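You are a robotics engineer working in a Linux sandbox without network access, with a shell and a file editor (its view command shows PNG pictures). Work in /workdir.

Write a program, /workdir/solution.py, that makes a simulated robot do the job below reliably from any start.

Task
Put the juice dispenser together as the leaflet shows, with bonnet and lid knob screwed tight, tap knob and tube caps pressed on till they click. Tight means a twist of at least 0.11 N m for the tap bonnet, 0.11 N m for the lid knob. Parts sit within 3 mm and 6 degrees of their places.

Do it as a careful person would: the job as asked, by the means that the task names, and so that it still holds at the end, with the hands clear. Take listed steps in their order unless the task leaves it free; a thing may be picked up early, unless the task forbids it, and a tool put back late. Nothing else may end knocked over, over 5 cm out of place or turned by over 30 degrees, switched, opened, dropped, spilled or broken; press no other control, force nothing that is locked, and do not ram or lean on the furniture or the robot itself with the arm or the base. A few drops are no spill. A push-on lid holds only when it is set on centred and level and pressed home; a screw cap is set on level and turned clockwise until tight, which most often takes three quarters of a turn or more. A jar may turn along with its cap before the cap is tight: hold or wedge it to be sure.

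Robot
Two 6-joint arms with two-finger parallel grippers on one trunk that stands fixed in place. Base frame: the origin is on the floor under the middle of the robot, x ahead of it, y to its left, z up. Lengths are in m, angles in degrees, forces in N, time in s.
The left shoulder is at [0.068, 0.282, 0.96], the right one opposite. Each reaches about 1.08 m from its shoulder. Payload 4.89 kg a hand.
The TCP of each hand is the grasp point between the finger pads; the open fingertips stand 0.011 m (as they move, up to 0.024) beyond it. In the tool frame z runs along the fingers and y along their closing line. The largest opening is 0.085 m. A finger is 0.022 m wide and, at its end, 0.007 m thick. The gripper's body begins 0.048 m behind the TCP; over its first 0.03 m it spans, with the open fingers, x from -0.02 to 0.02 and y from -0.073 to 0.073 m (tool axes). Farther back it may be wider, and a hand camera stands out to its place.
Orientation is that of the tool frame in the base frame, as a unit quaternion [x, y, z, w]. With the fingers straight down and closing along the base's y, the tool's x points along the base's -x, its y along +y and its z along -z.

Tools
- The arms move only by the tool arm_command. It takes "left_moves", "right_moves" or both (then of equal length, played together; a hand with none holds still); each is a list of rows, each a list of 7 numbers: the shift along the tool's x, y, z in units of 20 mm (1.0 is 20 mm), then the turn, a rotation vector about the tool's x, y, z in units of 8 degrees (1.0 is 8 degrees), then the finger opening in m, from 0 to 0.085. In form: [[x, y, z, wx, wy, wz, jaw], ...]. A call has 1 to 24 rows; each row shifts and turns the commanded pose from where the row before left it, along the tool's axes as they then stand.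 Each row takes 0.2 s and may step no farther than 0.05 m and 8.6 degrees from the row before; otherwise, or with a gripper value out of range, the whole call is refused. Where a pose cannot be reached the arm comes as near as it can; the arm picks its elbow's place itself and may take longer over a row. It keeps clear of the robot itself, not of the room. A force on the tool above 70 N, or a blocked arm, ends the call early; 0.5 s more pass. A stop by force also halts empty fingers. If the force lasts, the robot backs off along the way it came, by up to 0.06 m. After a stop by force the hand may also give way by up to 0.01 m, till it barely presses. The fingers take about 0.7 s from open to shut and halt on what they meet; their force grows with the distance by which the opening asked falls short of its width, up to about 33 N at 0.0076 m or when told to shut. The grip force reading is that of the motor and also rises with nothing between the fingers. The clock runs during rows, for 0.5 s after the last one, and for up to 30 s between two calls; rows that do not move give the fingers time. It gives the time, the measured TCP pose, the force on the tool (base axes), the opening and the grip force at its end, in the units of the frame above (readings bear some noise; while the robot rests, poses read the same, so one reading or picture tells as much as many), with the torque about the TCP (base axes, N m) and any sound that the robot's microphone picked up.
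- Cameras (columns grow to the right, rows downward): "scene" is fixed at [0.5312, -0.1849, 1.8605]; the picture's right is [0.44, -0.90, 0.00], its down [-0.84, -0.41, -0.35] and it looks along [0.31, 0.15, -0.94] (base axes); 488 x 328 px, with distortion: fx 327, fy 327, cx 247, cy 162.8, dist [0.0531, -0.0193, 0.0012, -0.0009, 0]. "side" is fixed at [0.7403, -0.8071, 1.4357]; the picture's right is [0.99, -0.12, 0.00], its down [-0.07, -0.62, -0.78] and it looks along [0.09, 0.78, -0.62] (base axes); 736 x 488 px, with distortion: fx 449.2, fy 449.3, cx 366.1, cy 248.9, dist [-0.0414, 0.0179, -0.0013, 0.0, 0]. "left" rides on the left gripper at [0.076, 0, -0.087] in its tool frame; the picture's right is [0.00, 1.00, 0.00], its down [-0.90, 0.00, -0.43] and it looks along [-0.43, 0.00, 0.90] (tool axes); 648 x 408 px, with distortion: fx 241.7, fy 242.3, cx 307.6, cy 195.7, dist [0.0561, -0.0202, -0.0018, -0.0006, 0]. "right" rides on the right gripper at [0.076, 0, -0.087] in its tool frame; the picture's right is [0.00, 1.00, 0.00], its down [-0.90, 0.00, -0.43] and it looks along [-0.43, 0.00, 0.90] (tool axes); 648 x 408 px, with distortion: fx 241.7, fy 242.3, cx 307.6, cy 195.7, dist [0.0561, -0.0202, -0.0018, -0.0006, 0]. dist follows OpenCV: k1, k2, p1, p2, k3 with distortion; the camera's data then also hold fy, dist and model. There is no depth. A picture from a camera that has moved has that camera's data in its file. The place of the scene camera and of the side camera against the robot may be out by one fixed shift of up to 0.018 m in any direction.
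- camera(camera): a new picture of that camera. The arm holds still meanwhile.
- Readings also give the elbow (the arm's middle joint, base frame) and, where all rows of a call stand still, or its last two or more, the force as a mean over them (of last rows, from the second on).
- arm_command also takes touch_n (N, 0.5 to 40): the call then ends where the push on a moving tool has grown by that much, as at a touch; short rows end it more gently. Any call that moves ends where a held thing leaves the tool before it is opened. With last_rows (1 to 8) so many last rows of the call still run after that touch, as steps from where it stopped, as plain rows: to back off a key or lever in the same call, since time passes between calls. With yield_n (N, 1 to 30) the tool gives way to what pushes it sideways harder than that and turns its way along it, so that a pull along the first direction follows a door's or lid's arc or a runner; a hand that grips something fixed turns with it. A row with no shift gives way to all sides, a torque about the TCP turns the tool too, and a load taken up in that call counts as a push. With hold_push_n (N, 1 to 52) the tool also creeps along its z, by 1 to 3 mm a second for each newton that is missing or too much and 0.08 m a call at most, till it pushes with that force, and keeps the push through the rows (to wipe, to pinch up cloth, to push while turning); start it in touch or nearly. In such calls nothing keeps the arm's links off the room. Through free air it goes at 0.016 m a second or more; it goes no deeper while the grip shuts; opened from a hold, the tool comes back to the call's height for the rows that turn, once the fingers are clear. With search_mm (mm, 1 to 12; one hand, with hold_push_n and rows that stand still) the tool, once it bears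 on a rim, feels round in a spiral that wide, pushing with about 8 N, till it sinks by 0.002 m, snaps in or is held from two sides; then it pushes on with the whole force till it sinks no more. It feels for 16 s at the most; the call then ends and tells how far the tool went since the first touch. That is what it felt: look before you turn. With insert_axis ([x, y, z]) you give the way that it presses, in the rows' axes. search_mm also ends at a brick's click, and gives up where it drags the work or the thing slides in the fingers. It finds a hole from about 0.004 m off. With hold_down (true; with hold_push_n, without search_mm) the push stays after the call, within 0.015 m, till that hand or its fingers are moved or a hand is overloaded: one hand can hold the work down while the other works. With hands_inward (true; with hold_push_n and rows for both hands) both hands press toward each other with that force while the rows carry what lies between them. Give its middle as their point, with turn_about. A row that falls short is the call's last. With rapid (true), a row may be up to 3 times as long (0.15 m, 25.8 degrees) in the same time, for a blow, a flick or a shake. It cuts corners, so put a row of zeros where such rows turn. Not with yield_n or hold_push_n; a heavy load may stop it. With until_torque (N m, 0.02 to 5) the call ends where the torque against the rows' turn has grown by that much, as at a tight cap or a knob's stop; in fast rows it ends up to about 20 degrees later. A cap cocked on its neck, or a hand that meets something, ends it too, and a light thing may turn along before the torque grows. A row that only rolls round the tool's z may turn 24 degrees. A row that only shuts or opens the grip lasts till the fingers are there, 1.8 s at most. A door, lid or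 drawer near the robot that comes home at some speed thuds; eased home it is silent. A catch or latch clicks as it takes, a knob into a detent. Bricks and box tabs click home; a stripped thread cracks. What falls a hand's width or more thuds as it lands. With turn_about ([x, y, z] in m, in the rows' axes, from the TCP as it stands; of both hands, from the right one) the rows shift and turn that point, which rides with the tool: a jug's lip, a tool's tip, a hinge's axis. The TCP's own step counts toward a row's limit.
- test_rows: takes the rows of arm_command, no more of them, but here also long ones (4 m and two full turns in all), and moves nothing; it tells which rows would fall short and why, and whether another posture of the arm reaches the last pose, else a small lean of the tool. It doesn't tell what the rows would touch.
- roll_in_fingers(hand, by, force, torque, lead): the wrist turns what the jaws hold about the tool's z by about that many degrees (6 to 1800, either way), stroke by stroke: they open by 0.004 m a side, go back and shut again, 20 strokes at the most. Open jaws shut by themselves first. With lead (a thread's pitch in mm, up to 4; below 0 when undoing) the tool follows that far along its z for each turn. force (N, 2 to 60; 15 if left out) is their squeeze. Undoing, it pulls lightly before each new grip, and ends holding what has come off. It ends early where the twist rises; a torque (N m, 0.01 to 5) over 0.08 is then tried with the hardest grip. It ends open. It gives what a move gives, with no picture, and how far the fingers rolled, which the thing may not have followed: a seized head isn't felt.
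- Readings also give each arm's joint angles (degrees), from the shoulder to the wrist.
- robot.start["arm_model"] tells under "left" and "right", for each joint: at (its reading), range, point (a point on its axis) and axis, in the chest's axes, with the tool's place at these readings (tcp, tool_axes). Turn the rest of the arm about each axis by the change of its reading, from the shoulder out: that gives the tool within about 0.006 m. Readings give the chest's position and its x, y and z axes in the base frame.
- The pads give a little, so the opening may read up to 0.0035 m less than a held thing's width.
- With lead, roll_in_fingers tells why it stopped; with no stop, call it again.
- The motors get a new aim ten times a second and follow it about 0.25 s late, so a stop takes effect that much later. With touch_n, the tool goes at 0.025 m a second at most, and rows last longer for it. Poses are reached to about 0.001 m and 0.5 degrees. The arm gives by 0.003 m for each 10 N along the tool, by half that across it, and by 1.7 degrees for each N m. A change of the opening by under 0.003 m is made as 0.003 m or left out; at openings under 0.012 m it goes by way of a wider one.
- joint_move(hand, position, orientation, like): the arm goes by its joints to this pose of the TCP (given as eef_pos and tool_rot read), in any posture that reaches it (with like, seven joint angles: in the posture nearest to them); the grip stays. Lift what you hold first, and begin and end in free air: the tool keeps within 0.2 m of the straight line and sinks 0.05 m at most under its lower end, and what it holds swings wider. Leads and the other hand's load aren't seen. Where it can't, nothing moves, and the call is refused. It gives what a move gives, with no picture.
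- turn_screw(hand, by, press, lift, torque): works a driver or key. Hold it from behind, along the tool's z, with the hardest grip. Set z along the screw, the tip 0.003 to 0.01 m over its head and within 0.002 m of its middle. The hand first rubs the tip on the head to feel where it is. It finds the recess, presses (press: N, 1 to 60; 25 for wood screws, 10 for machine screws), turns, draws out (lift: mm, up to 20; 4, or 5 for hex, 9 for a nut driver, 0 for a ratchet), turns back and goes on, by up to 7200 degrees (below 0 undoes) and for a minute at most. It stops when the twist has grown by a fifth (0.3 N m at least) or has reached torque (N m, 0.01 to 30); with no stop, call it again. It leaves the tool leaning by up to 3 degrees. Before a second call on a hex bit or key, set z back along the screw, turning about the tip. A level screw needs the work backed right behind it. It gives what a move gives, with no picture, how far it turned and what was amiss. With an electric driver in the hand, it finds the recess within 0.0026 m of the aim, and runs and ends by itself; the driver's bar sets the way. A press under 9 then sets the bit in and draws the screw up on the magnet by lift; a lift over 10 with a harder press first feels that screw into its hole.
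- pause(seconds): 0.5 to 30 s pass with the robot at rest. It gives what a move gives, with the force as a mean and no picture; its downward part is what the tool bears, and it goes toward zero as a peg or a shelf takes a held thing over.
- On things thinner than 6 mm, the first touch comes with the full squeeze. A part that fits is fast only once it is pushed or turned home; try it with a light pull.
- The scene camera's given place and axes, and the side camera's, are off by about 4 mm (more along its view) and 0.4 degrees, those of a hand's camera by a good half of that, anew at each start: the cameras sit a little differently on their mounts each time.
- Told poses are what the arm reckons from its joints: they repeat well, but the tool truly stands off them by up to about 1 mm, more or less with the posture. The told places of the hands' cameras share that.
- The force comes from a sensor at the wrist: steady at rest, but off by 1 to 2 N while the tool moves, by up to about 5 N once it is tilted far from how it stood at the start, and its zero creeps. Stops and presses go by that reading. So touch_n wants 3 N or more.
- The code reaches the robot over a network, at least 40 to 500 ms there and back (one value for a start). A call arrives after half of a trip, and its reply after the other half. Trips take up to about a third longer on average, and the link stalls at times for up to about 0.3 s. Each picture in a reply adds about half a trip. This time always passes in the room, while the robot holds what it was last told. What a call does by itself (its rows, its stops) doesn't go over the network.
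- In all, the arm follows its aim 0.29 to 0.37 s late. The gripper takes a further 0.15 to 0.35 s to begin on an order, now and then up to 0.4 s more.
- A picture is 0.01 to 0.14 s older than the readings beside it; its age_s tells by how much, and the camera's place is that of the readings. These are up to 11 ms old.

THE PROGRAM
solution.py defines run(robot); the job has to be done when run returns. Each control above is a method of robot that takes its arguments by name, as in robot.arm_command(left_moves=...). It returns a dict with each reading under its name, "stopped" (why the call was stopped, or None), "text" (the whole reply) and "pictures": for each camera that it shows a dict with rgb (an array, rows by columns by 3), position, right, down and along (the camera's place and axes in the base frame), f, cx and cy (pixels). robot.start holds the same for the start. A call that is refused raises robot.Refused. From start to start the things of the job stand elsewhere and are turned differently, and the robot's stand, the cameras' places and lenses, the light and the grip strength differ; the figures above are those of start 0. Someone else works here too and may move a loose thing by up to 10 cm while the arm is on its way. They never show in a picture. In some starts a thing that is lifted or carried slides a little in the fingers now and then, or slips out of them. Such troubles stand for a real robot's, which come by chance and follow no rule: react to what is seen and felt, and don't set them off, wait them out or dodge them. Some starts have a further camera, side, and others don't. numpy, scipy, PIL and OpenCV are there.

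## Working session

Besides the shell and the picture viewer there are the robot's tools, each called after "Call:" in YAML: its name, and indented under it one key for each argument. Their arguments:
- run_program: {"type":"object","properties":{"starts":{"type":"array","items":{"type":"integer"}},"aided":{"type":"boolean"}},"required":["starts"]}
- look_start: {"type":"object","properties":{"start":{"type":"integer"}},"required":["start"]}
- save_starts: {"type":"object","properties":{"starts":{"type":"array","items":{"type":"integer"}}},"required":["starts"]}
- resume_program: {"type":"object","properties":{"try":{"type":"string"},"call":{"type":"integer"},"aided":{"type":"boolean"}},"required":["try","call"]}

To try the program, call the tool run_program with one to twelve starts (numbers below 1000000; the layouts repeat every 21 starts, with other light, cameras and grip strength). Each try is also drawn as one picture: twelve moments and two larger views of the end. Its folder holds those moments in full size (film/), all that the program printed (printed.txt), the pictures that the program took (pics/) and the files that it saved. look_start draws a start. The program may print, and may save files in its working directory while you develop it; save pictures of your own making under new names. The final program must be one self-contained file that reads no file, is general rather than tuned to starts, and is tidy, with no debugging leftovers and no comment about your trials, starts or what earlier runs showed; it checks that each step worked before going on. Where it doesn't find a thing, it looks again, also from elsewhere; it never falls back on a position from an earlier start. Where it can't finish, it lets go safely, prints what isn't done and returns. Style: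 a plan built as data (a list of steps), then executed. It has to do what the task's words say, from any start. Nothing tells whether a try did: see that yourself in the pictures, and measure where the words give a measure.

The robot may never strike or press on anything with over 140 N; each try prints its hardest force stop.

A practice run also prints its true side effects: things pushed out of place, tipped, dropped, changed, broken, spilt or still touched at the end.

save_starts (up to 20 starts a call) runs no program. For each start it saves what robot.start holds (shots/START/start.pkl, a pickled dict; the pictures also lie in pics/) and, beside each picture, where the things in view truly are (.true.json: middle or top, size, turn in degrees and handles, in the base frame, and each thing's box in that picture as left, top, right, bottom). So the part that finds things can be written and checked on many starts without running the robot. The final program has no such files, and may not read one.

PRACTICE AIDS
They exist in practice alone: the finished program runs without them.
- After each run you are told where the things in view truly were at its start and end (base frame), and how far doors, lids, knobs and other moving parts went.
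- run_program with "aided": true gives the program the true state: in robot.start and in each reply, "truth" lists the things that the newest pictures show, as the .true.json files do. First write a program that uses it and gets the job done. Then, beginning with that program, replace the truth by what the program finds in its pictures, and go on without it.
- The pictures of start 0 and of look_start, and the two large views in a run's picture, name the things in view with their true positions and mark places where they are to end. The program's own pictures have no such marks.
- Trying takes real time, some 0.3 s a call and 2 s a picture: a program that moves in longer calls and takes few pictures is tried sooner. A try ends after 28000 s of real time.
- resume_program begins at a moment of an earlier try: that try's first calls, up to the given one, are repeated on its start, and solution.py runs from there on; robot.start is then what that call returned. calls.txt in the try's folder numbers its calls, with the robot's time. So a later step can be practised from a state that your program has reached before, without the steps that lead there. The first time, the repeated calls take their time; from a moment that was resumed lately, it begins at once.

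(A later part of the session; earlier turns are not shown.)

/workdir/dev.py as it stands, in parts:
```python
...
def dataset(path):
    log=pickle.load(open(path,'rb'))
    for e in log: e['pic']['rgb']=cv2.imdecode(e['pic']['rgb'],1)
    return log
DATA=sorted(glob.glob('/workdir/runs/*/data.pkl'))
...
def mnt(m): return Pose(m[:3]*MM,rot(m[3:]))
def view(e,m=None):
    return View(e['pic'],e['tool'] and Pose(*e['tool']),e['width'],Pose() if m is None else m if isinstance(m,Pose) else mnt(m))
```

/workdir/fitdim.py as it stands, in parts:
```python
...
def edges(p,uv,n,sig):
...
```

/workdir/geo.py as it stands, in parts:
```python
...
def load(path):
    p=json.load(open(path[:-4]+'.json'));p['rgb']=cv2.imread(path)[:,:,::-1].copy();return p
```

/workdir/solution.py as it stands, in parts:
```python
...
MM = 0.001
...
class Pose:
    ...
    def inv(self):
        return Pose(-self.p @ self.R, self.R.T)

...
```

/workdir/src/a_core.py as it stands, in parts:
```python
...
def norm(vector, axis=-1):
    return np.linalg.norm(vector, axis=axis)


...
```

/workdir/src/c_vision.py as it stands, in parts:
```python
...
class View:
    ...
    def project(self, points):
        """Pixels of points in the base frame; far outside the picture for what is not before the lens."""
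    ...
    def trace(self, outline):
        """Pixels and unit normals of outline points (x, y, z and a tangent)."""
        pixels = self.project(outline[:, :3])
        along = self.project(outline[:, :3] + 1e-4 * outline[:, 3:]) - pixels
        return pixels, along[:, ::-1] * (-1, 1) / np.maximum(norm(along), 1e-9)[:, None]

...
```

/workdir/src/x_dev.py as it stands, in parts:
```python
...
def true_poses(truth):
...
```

```bash
cd /workdir && cat src/x_dev.py src/y_exp.py src/z_run.py src/y_data.py
```

```text
import pickle
np.set_printoptions(precision=4, suppress=True, linewidth=200)
TRUE_NAMES = {"juice dispenser stand": "stand", "drip pan": "pan", "drip grate": "grate", "juice tank": "tank", "tap plunger": "plunger",
    "ice tube": "ice tube", "fruit infuser": "infuser", "tank lid": "lid", "tap bonnet": "bonnet", "tap knob": "tap knob",
    "ice tube cap": "ice cap", "fruit infuser cap": "infuser cap", "lid knob": "lid knob", "juice dispenser leaflet": "leaflet"}
def true_poses(truth):
    out = {}
    for t in truth:
        n = TRUE_NAMES.get(t["name"])
        if n is None: continue
        yaw = t["yaw"] - 90
        P = upright(*t["centre"][:2], t["foot_top_z"][0], yaw)
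        if n == "stand": P = P @ Pose((-0.0435, 0, 0))
        if n == "tank": P = P @ Pose((-0.0325, 0, 0))
        if n == "leaflet":
            P = upright(*t["centre"][:2], 0.75, t["yaw"] + 90) @ Pose((-0.085, 0, 0), rot((0, -56, 0)))
        P.true_tilt = t["tilt"]
        out[n] = P
    return out
import time
SEATS = {"pan": (130.5, 0, 12), "grate": (130.5, 0, 16), "tank": (0, 0, 112), "plunger": (125, 0, 112 + 16), "bonnet": (125, 0, 146),
         "tap knob": (125, 0, 177), "ice tube": (0, -34.5, 116), "infuser": (0, 35.5, 116), "ice cap": (0, -34.5, 220), "infuser cap": (0, 35.5, 220),
         "lid": (0, 0, 239), "lid knob": (0, 0, 266)}
FIRST = {"pan": 5, "grate": 16, "tank": 14, "plunger": 30, "bonnet": 40, "tap knob": 9, "ice tube": 17, "infuser": 17, "ice cap": 8, "infuser cap": 8, "lid": 8, "lid knob": 11}
class X:
    def __init__(s, robot, table):
        s.robot = robot; s.room = Room(table); s.arms = [Arm(robot, n, s.room) for n in ("left", "right")]
        s.L, s.R = s.arms; s.L.other, s.R.other = s.R, s.L
        s.T = s.room.things; s.raw = {}; s.log = []; s.knob_arm = 'right'
        s.upd(robot.start)
    def upd(s, o):
        s.T.update(true_poses(o["truth"])); s.raw.update({TRUE_NAMES.get(t["name"]): t for t in o["truth"]})
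    def snap(s, a=None, tag=""):
        cam = a.name if a else "scene"
        o = s.robot.camera(camera=cam); s.upd(o); p = dict(o["pictures"][cam]); p["rgb"] = cv2.imencode(".png", p["rgb"])[1]
        s.log.append(dict(cam=cam, tag=tag, pic=p, truth=o["truth"], tool=None if a is None else (a.pose.p, a.pose.R), width=None if a is None else a.width))
        pickle.dump(s.log, open("asm.pkl", "wb"))
    def rel(s, n, a=None):
        if a: s.upd(a.reply)
        Q = s.T["stand"].inv() @ s.T[n]
        return "%s in stand %s yaw %.0f tilt %s z %s" % (n, (Q.p / MM).round(1), Q.yaw, s.raw[n]["tilt"], s.raw[n]["foot_top_z"])
    def say(s, a, t):
        r = a.reply; extra = [l for l in r["text"].split("\n") if not l.startswith(("left_", "right_", "clock", "chest", "truth", "left joints", "right joints"))]
        print("  %s: z=%.4f w=%.4f gf=%s F=%s M=%s t=%.0f" % (t, a.pose.p[2], a.width, r[a.name + "_grasp_force"], a.force, a.torque, r["clock"]), str([l.replace('the force on the tool changed by as much as was asked','touch')[:l.find('; the commanded') if '; the commanded' in l else 200][:130].split('; the comm')[0] for l in extra]))
    def jaw(s, a, w, n=1):
        a.jaw = w; a.send([[0] * 6 + [w]] * n)
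    def pick(s, a, n, g):
        G = GRIPS[n]; a.other.park()
        s.jaw(a, (G.width + G.play) * MM)
        a.travel((s.T[n] @ g.pose).raised((G.top - G.tips) * MM + 0.02)); s.snap(a, "pick " + n)
        P = s.T[n] @ g.pose
        a.line(P.raised((G.top - G.tips) * MM + 0.005)); a.line(P, 0.005, touch_n=5)
        s.jaw(a, 0); s.jaw(a, 0, 2)
        a.load = (n, g.pose.inv()); a.line(P.raised(0.03), 0.01); s.jaw(a, 0, 3); s.upd(a.reply)
        print("   in hand", a.width, a.force[2], ((a.pose @ g.pose.inv()).p - s.T[n].p) / MM, s.raw[n]["tilt"])
        if ((a.pose @ g.pose.inv()).p - s.T[n].p)[2] > 0.005:
            print("SLID", n); a.line(P, 0.004, touch_n=4); s.release(a, n); s.pick(a, n, g)
    def release(s, a, n, up=0.04):
        G = GRIPS[n]; s.jaw(a, (G.width + G.play) * MM); a.load = None; a.line(a.aim.raised(up), 0.01); s.upd(a.reply)
    def transfer(s, n, A, B, rise=0.03):
        out = []
        for a in s.arms:
            u, v = usable_grasps(a, n, A), usable_grasps(a, n, B, rise)
            out += [(u[k][0] + v[k][0], a, u[k][1], v[k][1]) for k in u if k in v and not (B.p[2] > 0.8 and (n in ('bonnet', 'lid knob') and k[0] or n == 'tap knob' and a.name != s.knob_arm))]
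        return min(out, key=lambda o: o[0]) if out else None
    def relay(s, n, B, rise):
        best = None
        for x, y in product(np.arange(-0.25, 0.1, 0.05), np.arange(-0.3, 0.3, 0.05)):
            S = upright(*(s.room.table @ (x, y, 0)), B.yaw); b = load_balls(n)
            gap = s.room.clearance(np.c_[S @ b[:, :3], b[:, 3]], ("table", n)).min()
            c = max(norm((S.p - arm_base(k))[:2]) for k in (1, -1))
            if gap > 0.03 and (best is None or c < best[0]): best = (c, S)
        S = best[1]; _, a, g, h = s.transfer(n, s.T[n], S); print("relay", n, S.p, a.name, g.kind)
        s.pick(a, n, g); a.load = (n, h.pose.inv()); P = S @ h.pose; a.travel(P.raised(0.02)); a.line(P.raised(-0.003), 0.004, touch_n=4); s.say(a, "down"); s.release(a, n)
    def bring(s, n, rise):
        B = s.T["stand"] @ Pose(np.array(SEATS[n]) * MM)
        t = s.transfer(n, s.T[n], B, rise)
        if t is None or t[0] > 24: s.relay(n, B, rise); t = s.transfer(n, s.T[n], B, rise)
        c, a, g, h = t; print(n, a.name, round(c, 1), g.kind, h.kind)
        s.pick(a, n, g); s.snap(a, "held " + n); a.load = (n, h.pose.inv())
        if n == "tap knob":
            b = a.other
            H = [(c, q) for c, q in usable_grasps(b, "tank", s.T["tank"], 0.045).values() if q.kind[2][0] < -30]
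            d = apart(b.balls([s.T["tank"] @ q.pose for c, q in H], OPEN), a.balls([B @ h.pose], OPEN))[:, 0]
            k = np.argmin([c - 100 * min(e, 0.1) for (c, q), e in zip(H, d)]); q = H[k][1]; print(d[k], q.kind); a.park()
            Q = s.T["tank"] @ q.pose; s.jaw(b, 0.024); b.travel(Q.raised(0.045)); s.snap(b, "hold tank"); b.line(Q, 0.005, touch_n=5); s.jaw(b, 0)
            b.send([[0]*7]*10, hold_push_n=20, hold_down=True); b.aim = b.station = b.pose; s.say(b, "hold")
        a.travel((B @ h.pose).raised(rise)); s.snap(a, "over " + n)
        B = s.T["stand"] @ Pose(np.array(SEATS[n]) * MM)
        if rise > 0.1: a.line((B @ h.pose).raised(0.035), 0.015); s.snap(a, "in " + n)
        print("  over:", s.rel(n))
        P = B @ h.pose
        if n not in ("pan", "grate", "tank"):
            host = {"plunger": "tank", "bonnet": "plunger", "tap knob": "plunger", "ice cap": "ice tube", "infuser cap": "infuser", "lid knob": "lid"}.get(n)
            if host in (None, "tank"): t = s.T["tank"] @ (np.array(SEATS[n]) * MM)
            else: t = s.T[host].p
            P = P.shifted((t - B.p) * (1, 1, 0))
        a.line(P.raised(FIRST[n] * MM + 0.005), 0.01); s.jaw(a, 0); s.snap(a, "near " + n)
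        return a, P
    def peck(s, a, n, P):
        for dx, dy in [(0, 0)] + [(r * np.cos(t), r * np.sin(t)) for r, k in ((0.7, 6), (1.4, 12), (2.1, 18)) for t in np.arange(k) * 2 * np.pi / k]:
            Q = P.shifted((dx * MM, dy * MM, 0)); a.line(Q.raised(FIRST[n] * MM + 0.002)); a.line(Q.raised(-0.008), 0.003, touch_n=3); s.upd(a.reply)
            z = (a.pose.p - P.p)[2] / MM; print("  peck %.1f %.1f -> %.1f" % (dx, dy, z), s.rel(n)[-52:])
            if z < FIRST[n] - 2.5: break
            a.line(Q.raised(FIRST[n] * MM + 0.002))
    def tips(s, a, n):
        s.release(a, n, 0.025); s.snap(a, "set " + n); s.jaw(a, 0)
        top = s.T[n].p + GRIPS[n].top * MM * UP; R = a.aim.R
        P = Pose(top - R[:, 2] * tip_reach(0), R); a.line(P.raised(0.01)); a.line(P.raised(-0.005), 0.003, touch_n=4)
        for k in range(14):
            a.line(a.aim.raised(-0.002))
            if "heard" in a.reply["text"] or a.force[2] > 45: break
        s.say(a, "press %d" % k); a.line(a.aim.raised(0.05)); print(s.rel(n, a))
    def screw(s, a, n, P, mid, half, push):
        for k in range(20):
            y = wrap(tool_yaw(a.aim) - mid); m = int(np.ceil((y + half) / 10))
            if m > 0: a.send([[0, 0, 0, 0, 0, (y + half) / 8 / m, 0]] * m, until_torque=0.15, **push); a.aim = a.pose
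            print("%.0f %.4f %s" % (wrap(tool_yaw(a.aim) - mid), a.pose.p[2], a.torque[2]), s.rel(n, a)[-42:], s.raw["lid"]["yaw"])
            if m > 0 and a.reply["stopped"]: break
            s.jaw(a, (GRIPS[n].width + 12) * MM)
            at = np.r_[s.T[n].p[:2], P.p[2] + 0.004]; a.line(Pose(at, tool_rot(mid))); a.line(Pose(at, tool_rot(mid + half))); s.jaw(a, 0)
        for k in range(14):
            a.send([[0, 0, 0, 0, 0, 2 / 8, 0]] + [[0] * 7]); s.upd(a.reply); print("   ", s.raw[n]["yaw"], s.raw["lid"]["yaw"], a.torque[2], end=";")
            if a.torque[2] > 0.3: break
        print()
    def lower(s, a, n, P, touch=4):
        a.line(P.raised(-0.006), 0.003, touch_n=touch); s.say(a, "touch %.1f mm above" % ((a.pose.p - P.p)[2] / MM)); print("  ", s.rel(n, a))
    def feel(s, a, n, P, push=8, mm=4):
        a.send([[0] * 6 + [a.jaw]] * 2, hold_push_n=push, search_mm=mm, insert_axis=list(a.aim.R.T @ -UP)); a.aim = a.pose
        s.say(a, "search %s" % ((a.pose.p - P.p) / MM)); print("  ", s.rel(n, a))
def start(robot):
    x = X(robot, upright(0.93, 0.0, 0.74, 0)); return x
def run(robot):
    S = robot.start
    x = X(robot, find_table([View(p, None, OPEN if c in ("left", "right") else None) for c, p in S["pictures"].items() if c != "side"]))
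    for a in x.arms: a.park()
    x.snap(); x.knob_arm = "right" if x.T["stand"].p[1] > 0 else "left"
    for a in x.arms:
        for y in (0.1, 0.2, 0.3, 0.4): a.travel(Pose((0.62, y * a.side, 1.05), tool_rot(0))); x.snap(a, "survey")
        a.park()
    for n in SEATS:
        a, P = x.bring(n, 0.143 if n in ("ice tube", "infuser") else FIRST[n] * MM + 0.02); x.peck(a, n, P)
        if n == "bonnet": x.screw(a, n, P, x.T["stand"].yaw + 180, 28, dict(hold_push_n=3))
        if n == "lid knob": x.screw(a, n, P, tool_yaw(P), 100, dict(hold_push_n=8))
        if n in ("tap knob", "ice cap", "infuser cap"): x.tips(a, n)
        else: x.release(a, n)
        x.snap(a, "after " + n); print(x.rel(n))
        if n == "tap knob": b = a.other; a.park(); b.station = None; x.release(b, "tank", 0.045); b.park()
    for a in x.arms: a.park()
    x.snap()
SURVEY = [(-0.30, 0.42, 0), (-0.30, 0.13, 0), (-0.10, 0.12, 0), (-0.08, 0.22, -70), (-0.08, 0.40, 0), (-0.08, 0.42, 70)]
def lean_to_reach(arm, p, yaw):
    toward = bearing(p - arm_base(arm.side))
    for lean in range(0, 50, 4):
        R = rot(lean * heading(toward - 90)) @ tool_rot(yaw)
        if arm.reaches([Pose(p, R)], 0.015)[0]: return Pose(p, R)
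def run(robot):
    S = robot.start
    table = find_table([View(p, None, OPEN if c in ("left", "right") else None) for c, p in S["pictures"].items() if c != "side"])
    room = Room(table)
    arms = [Arm(robot, n, room) for n in ("left", "right")]
    log = []
    arms[0].other, arms[1].other = arms[1], arms[0]
    def snap(cam, tag, arm=None):
        o = robot.camera(camera=cam); p = dict(o["pictures"][cam]); p["rgb"] = cv2.imencode(".png", p["rgb"])[1]
        log.append(dict(cam=cam, tag=tag, pic=p, truth=o["truth"], tool=None if arm is None else (arm.pose.p, arm.pose.R), width=None if arm is None else arm.width))
        return o
    for a in arms: a.park()
    seen = true_poses(S["truth"]); seen.update(true_poses(snap("scene", "scene")["truth"]))
    for a in arms:
        for x, y, yaw in SURVEY:
            P = lean_to_reach(a, table @ (x, y * a.side, 0.28), table.yaw + yaw * a.side)
            a.travel(P); seen.update(true_poses(snap(a.name, "survey", a)["truth"]))
        a.park()
    room.things = seen
    for a in arms:
        for n, T in list(seen.items()):
            if n == "leaflet": continue
            d = [norm((T.p - arm_base(s))[:2]) for s in (a.side, -a.side)]
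            if d[0] > d[1]: continue
            spots = [(0, 0, max(s.z1 for s in SHAPES[n]) * MM)]
            if n == "stand": spots.append((0.126, 0, 0.03))
            if n == "tank": spots.append((0.125, 0, 0.06))
            for spot in spots:
                done = 0
                toward = bearing(T.p - arm_base(a.side))
                for yaws in ((0, 20, -20, 40, -40), (90, -90, 140, -140, 60, -60)):
                    for lean, yaw, h in product((0, 10, 20, 30, 40), yaws, (0.045, 0.07, 0.1)):
                        R = rot(lean * heading(toward - 90)) @ tool_rot(toward + yaw)
                        P = Pose(seen[n] @ spot - h * R[:, 2], R)
                        if a.reaches([P], 0.012)[0] and a.gaps([P])[0] > 0.02 and a.route(a.aim, P) is not None:
                            a.travel(P); e = [(a.pose.p - P.p) * 1000, rotvec(a.pose.R @ P.R.T)]
                            seen.update(true_poses(snap(a.name, n, a)["truth"])); break
                    else: pass
        a.park()
    pickle.dump(log, open("data.pkl", "wb"))
```

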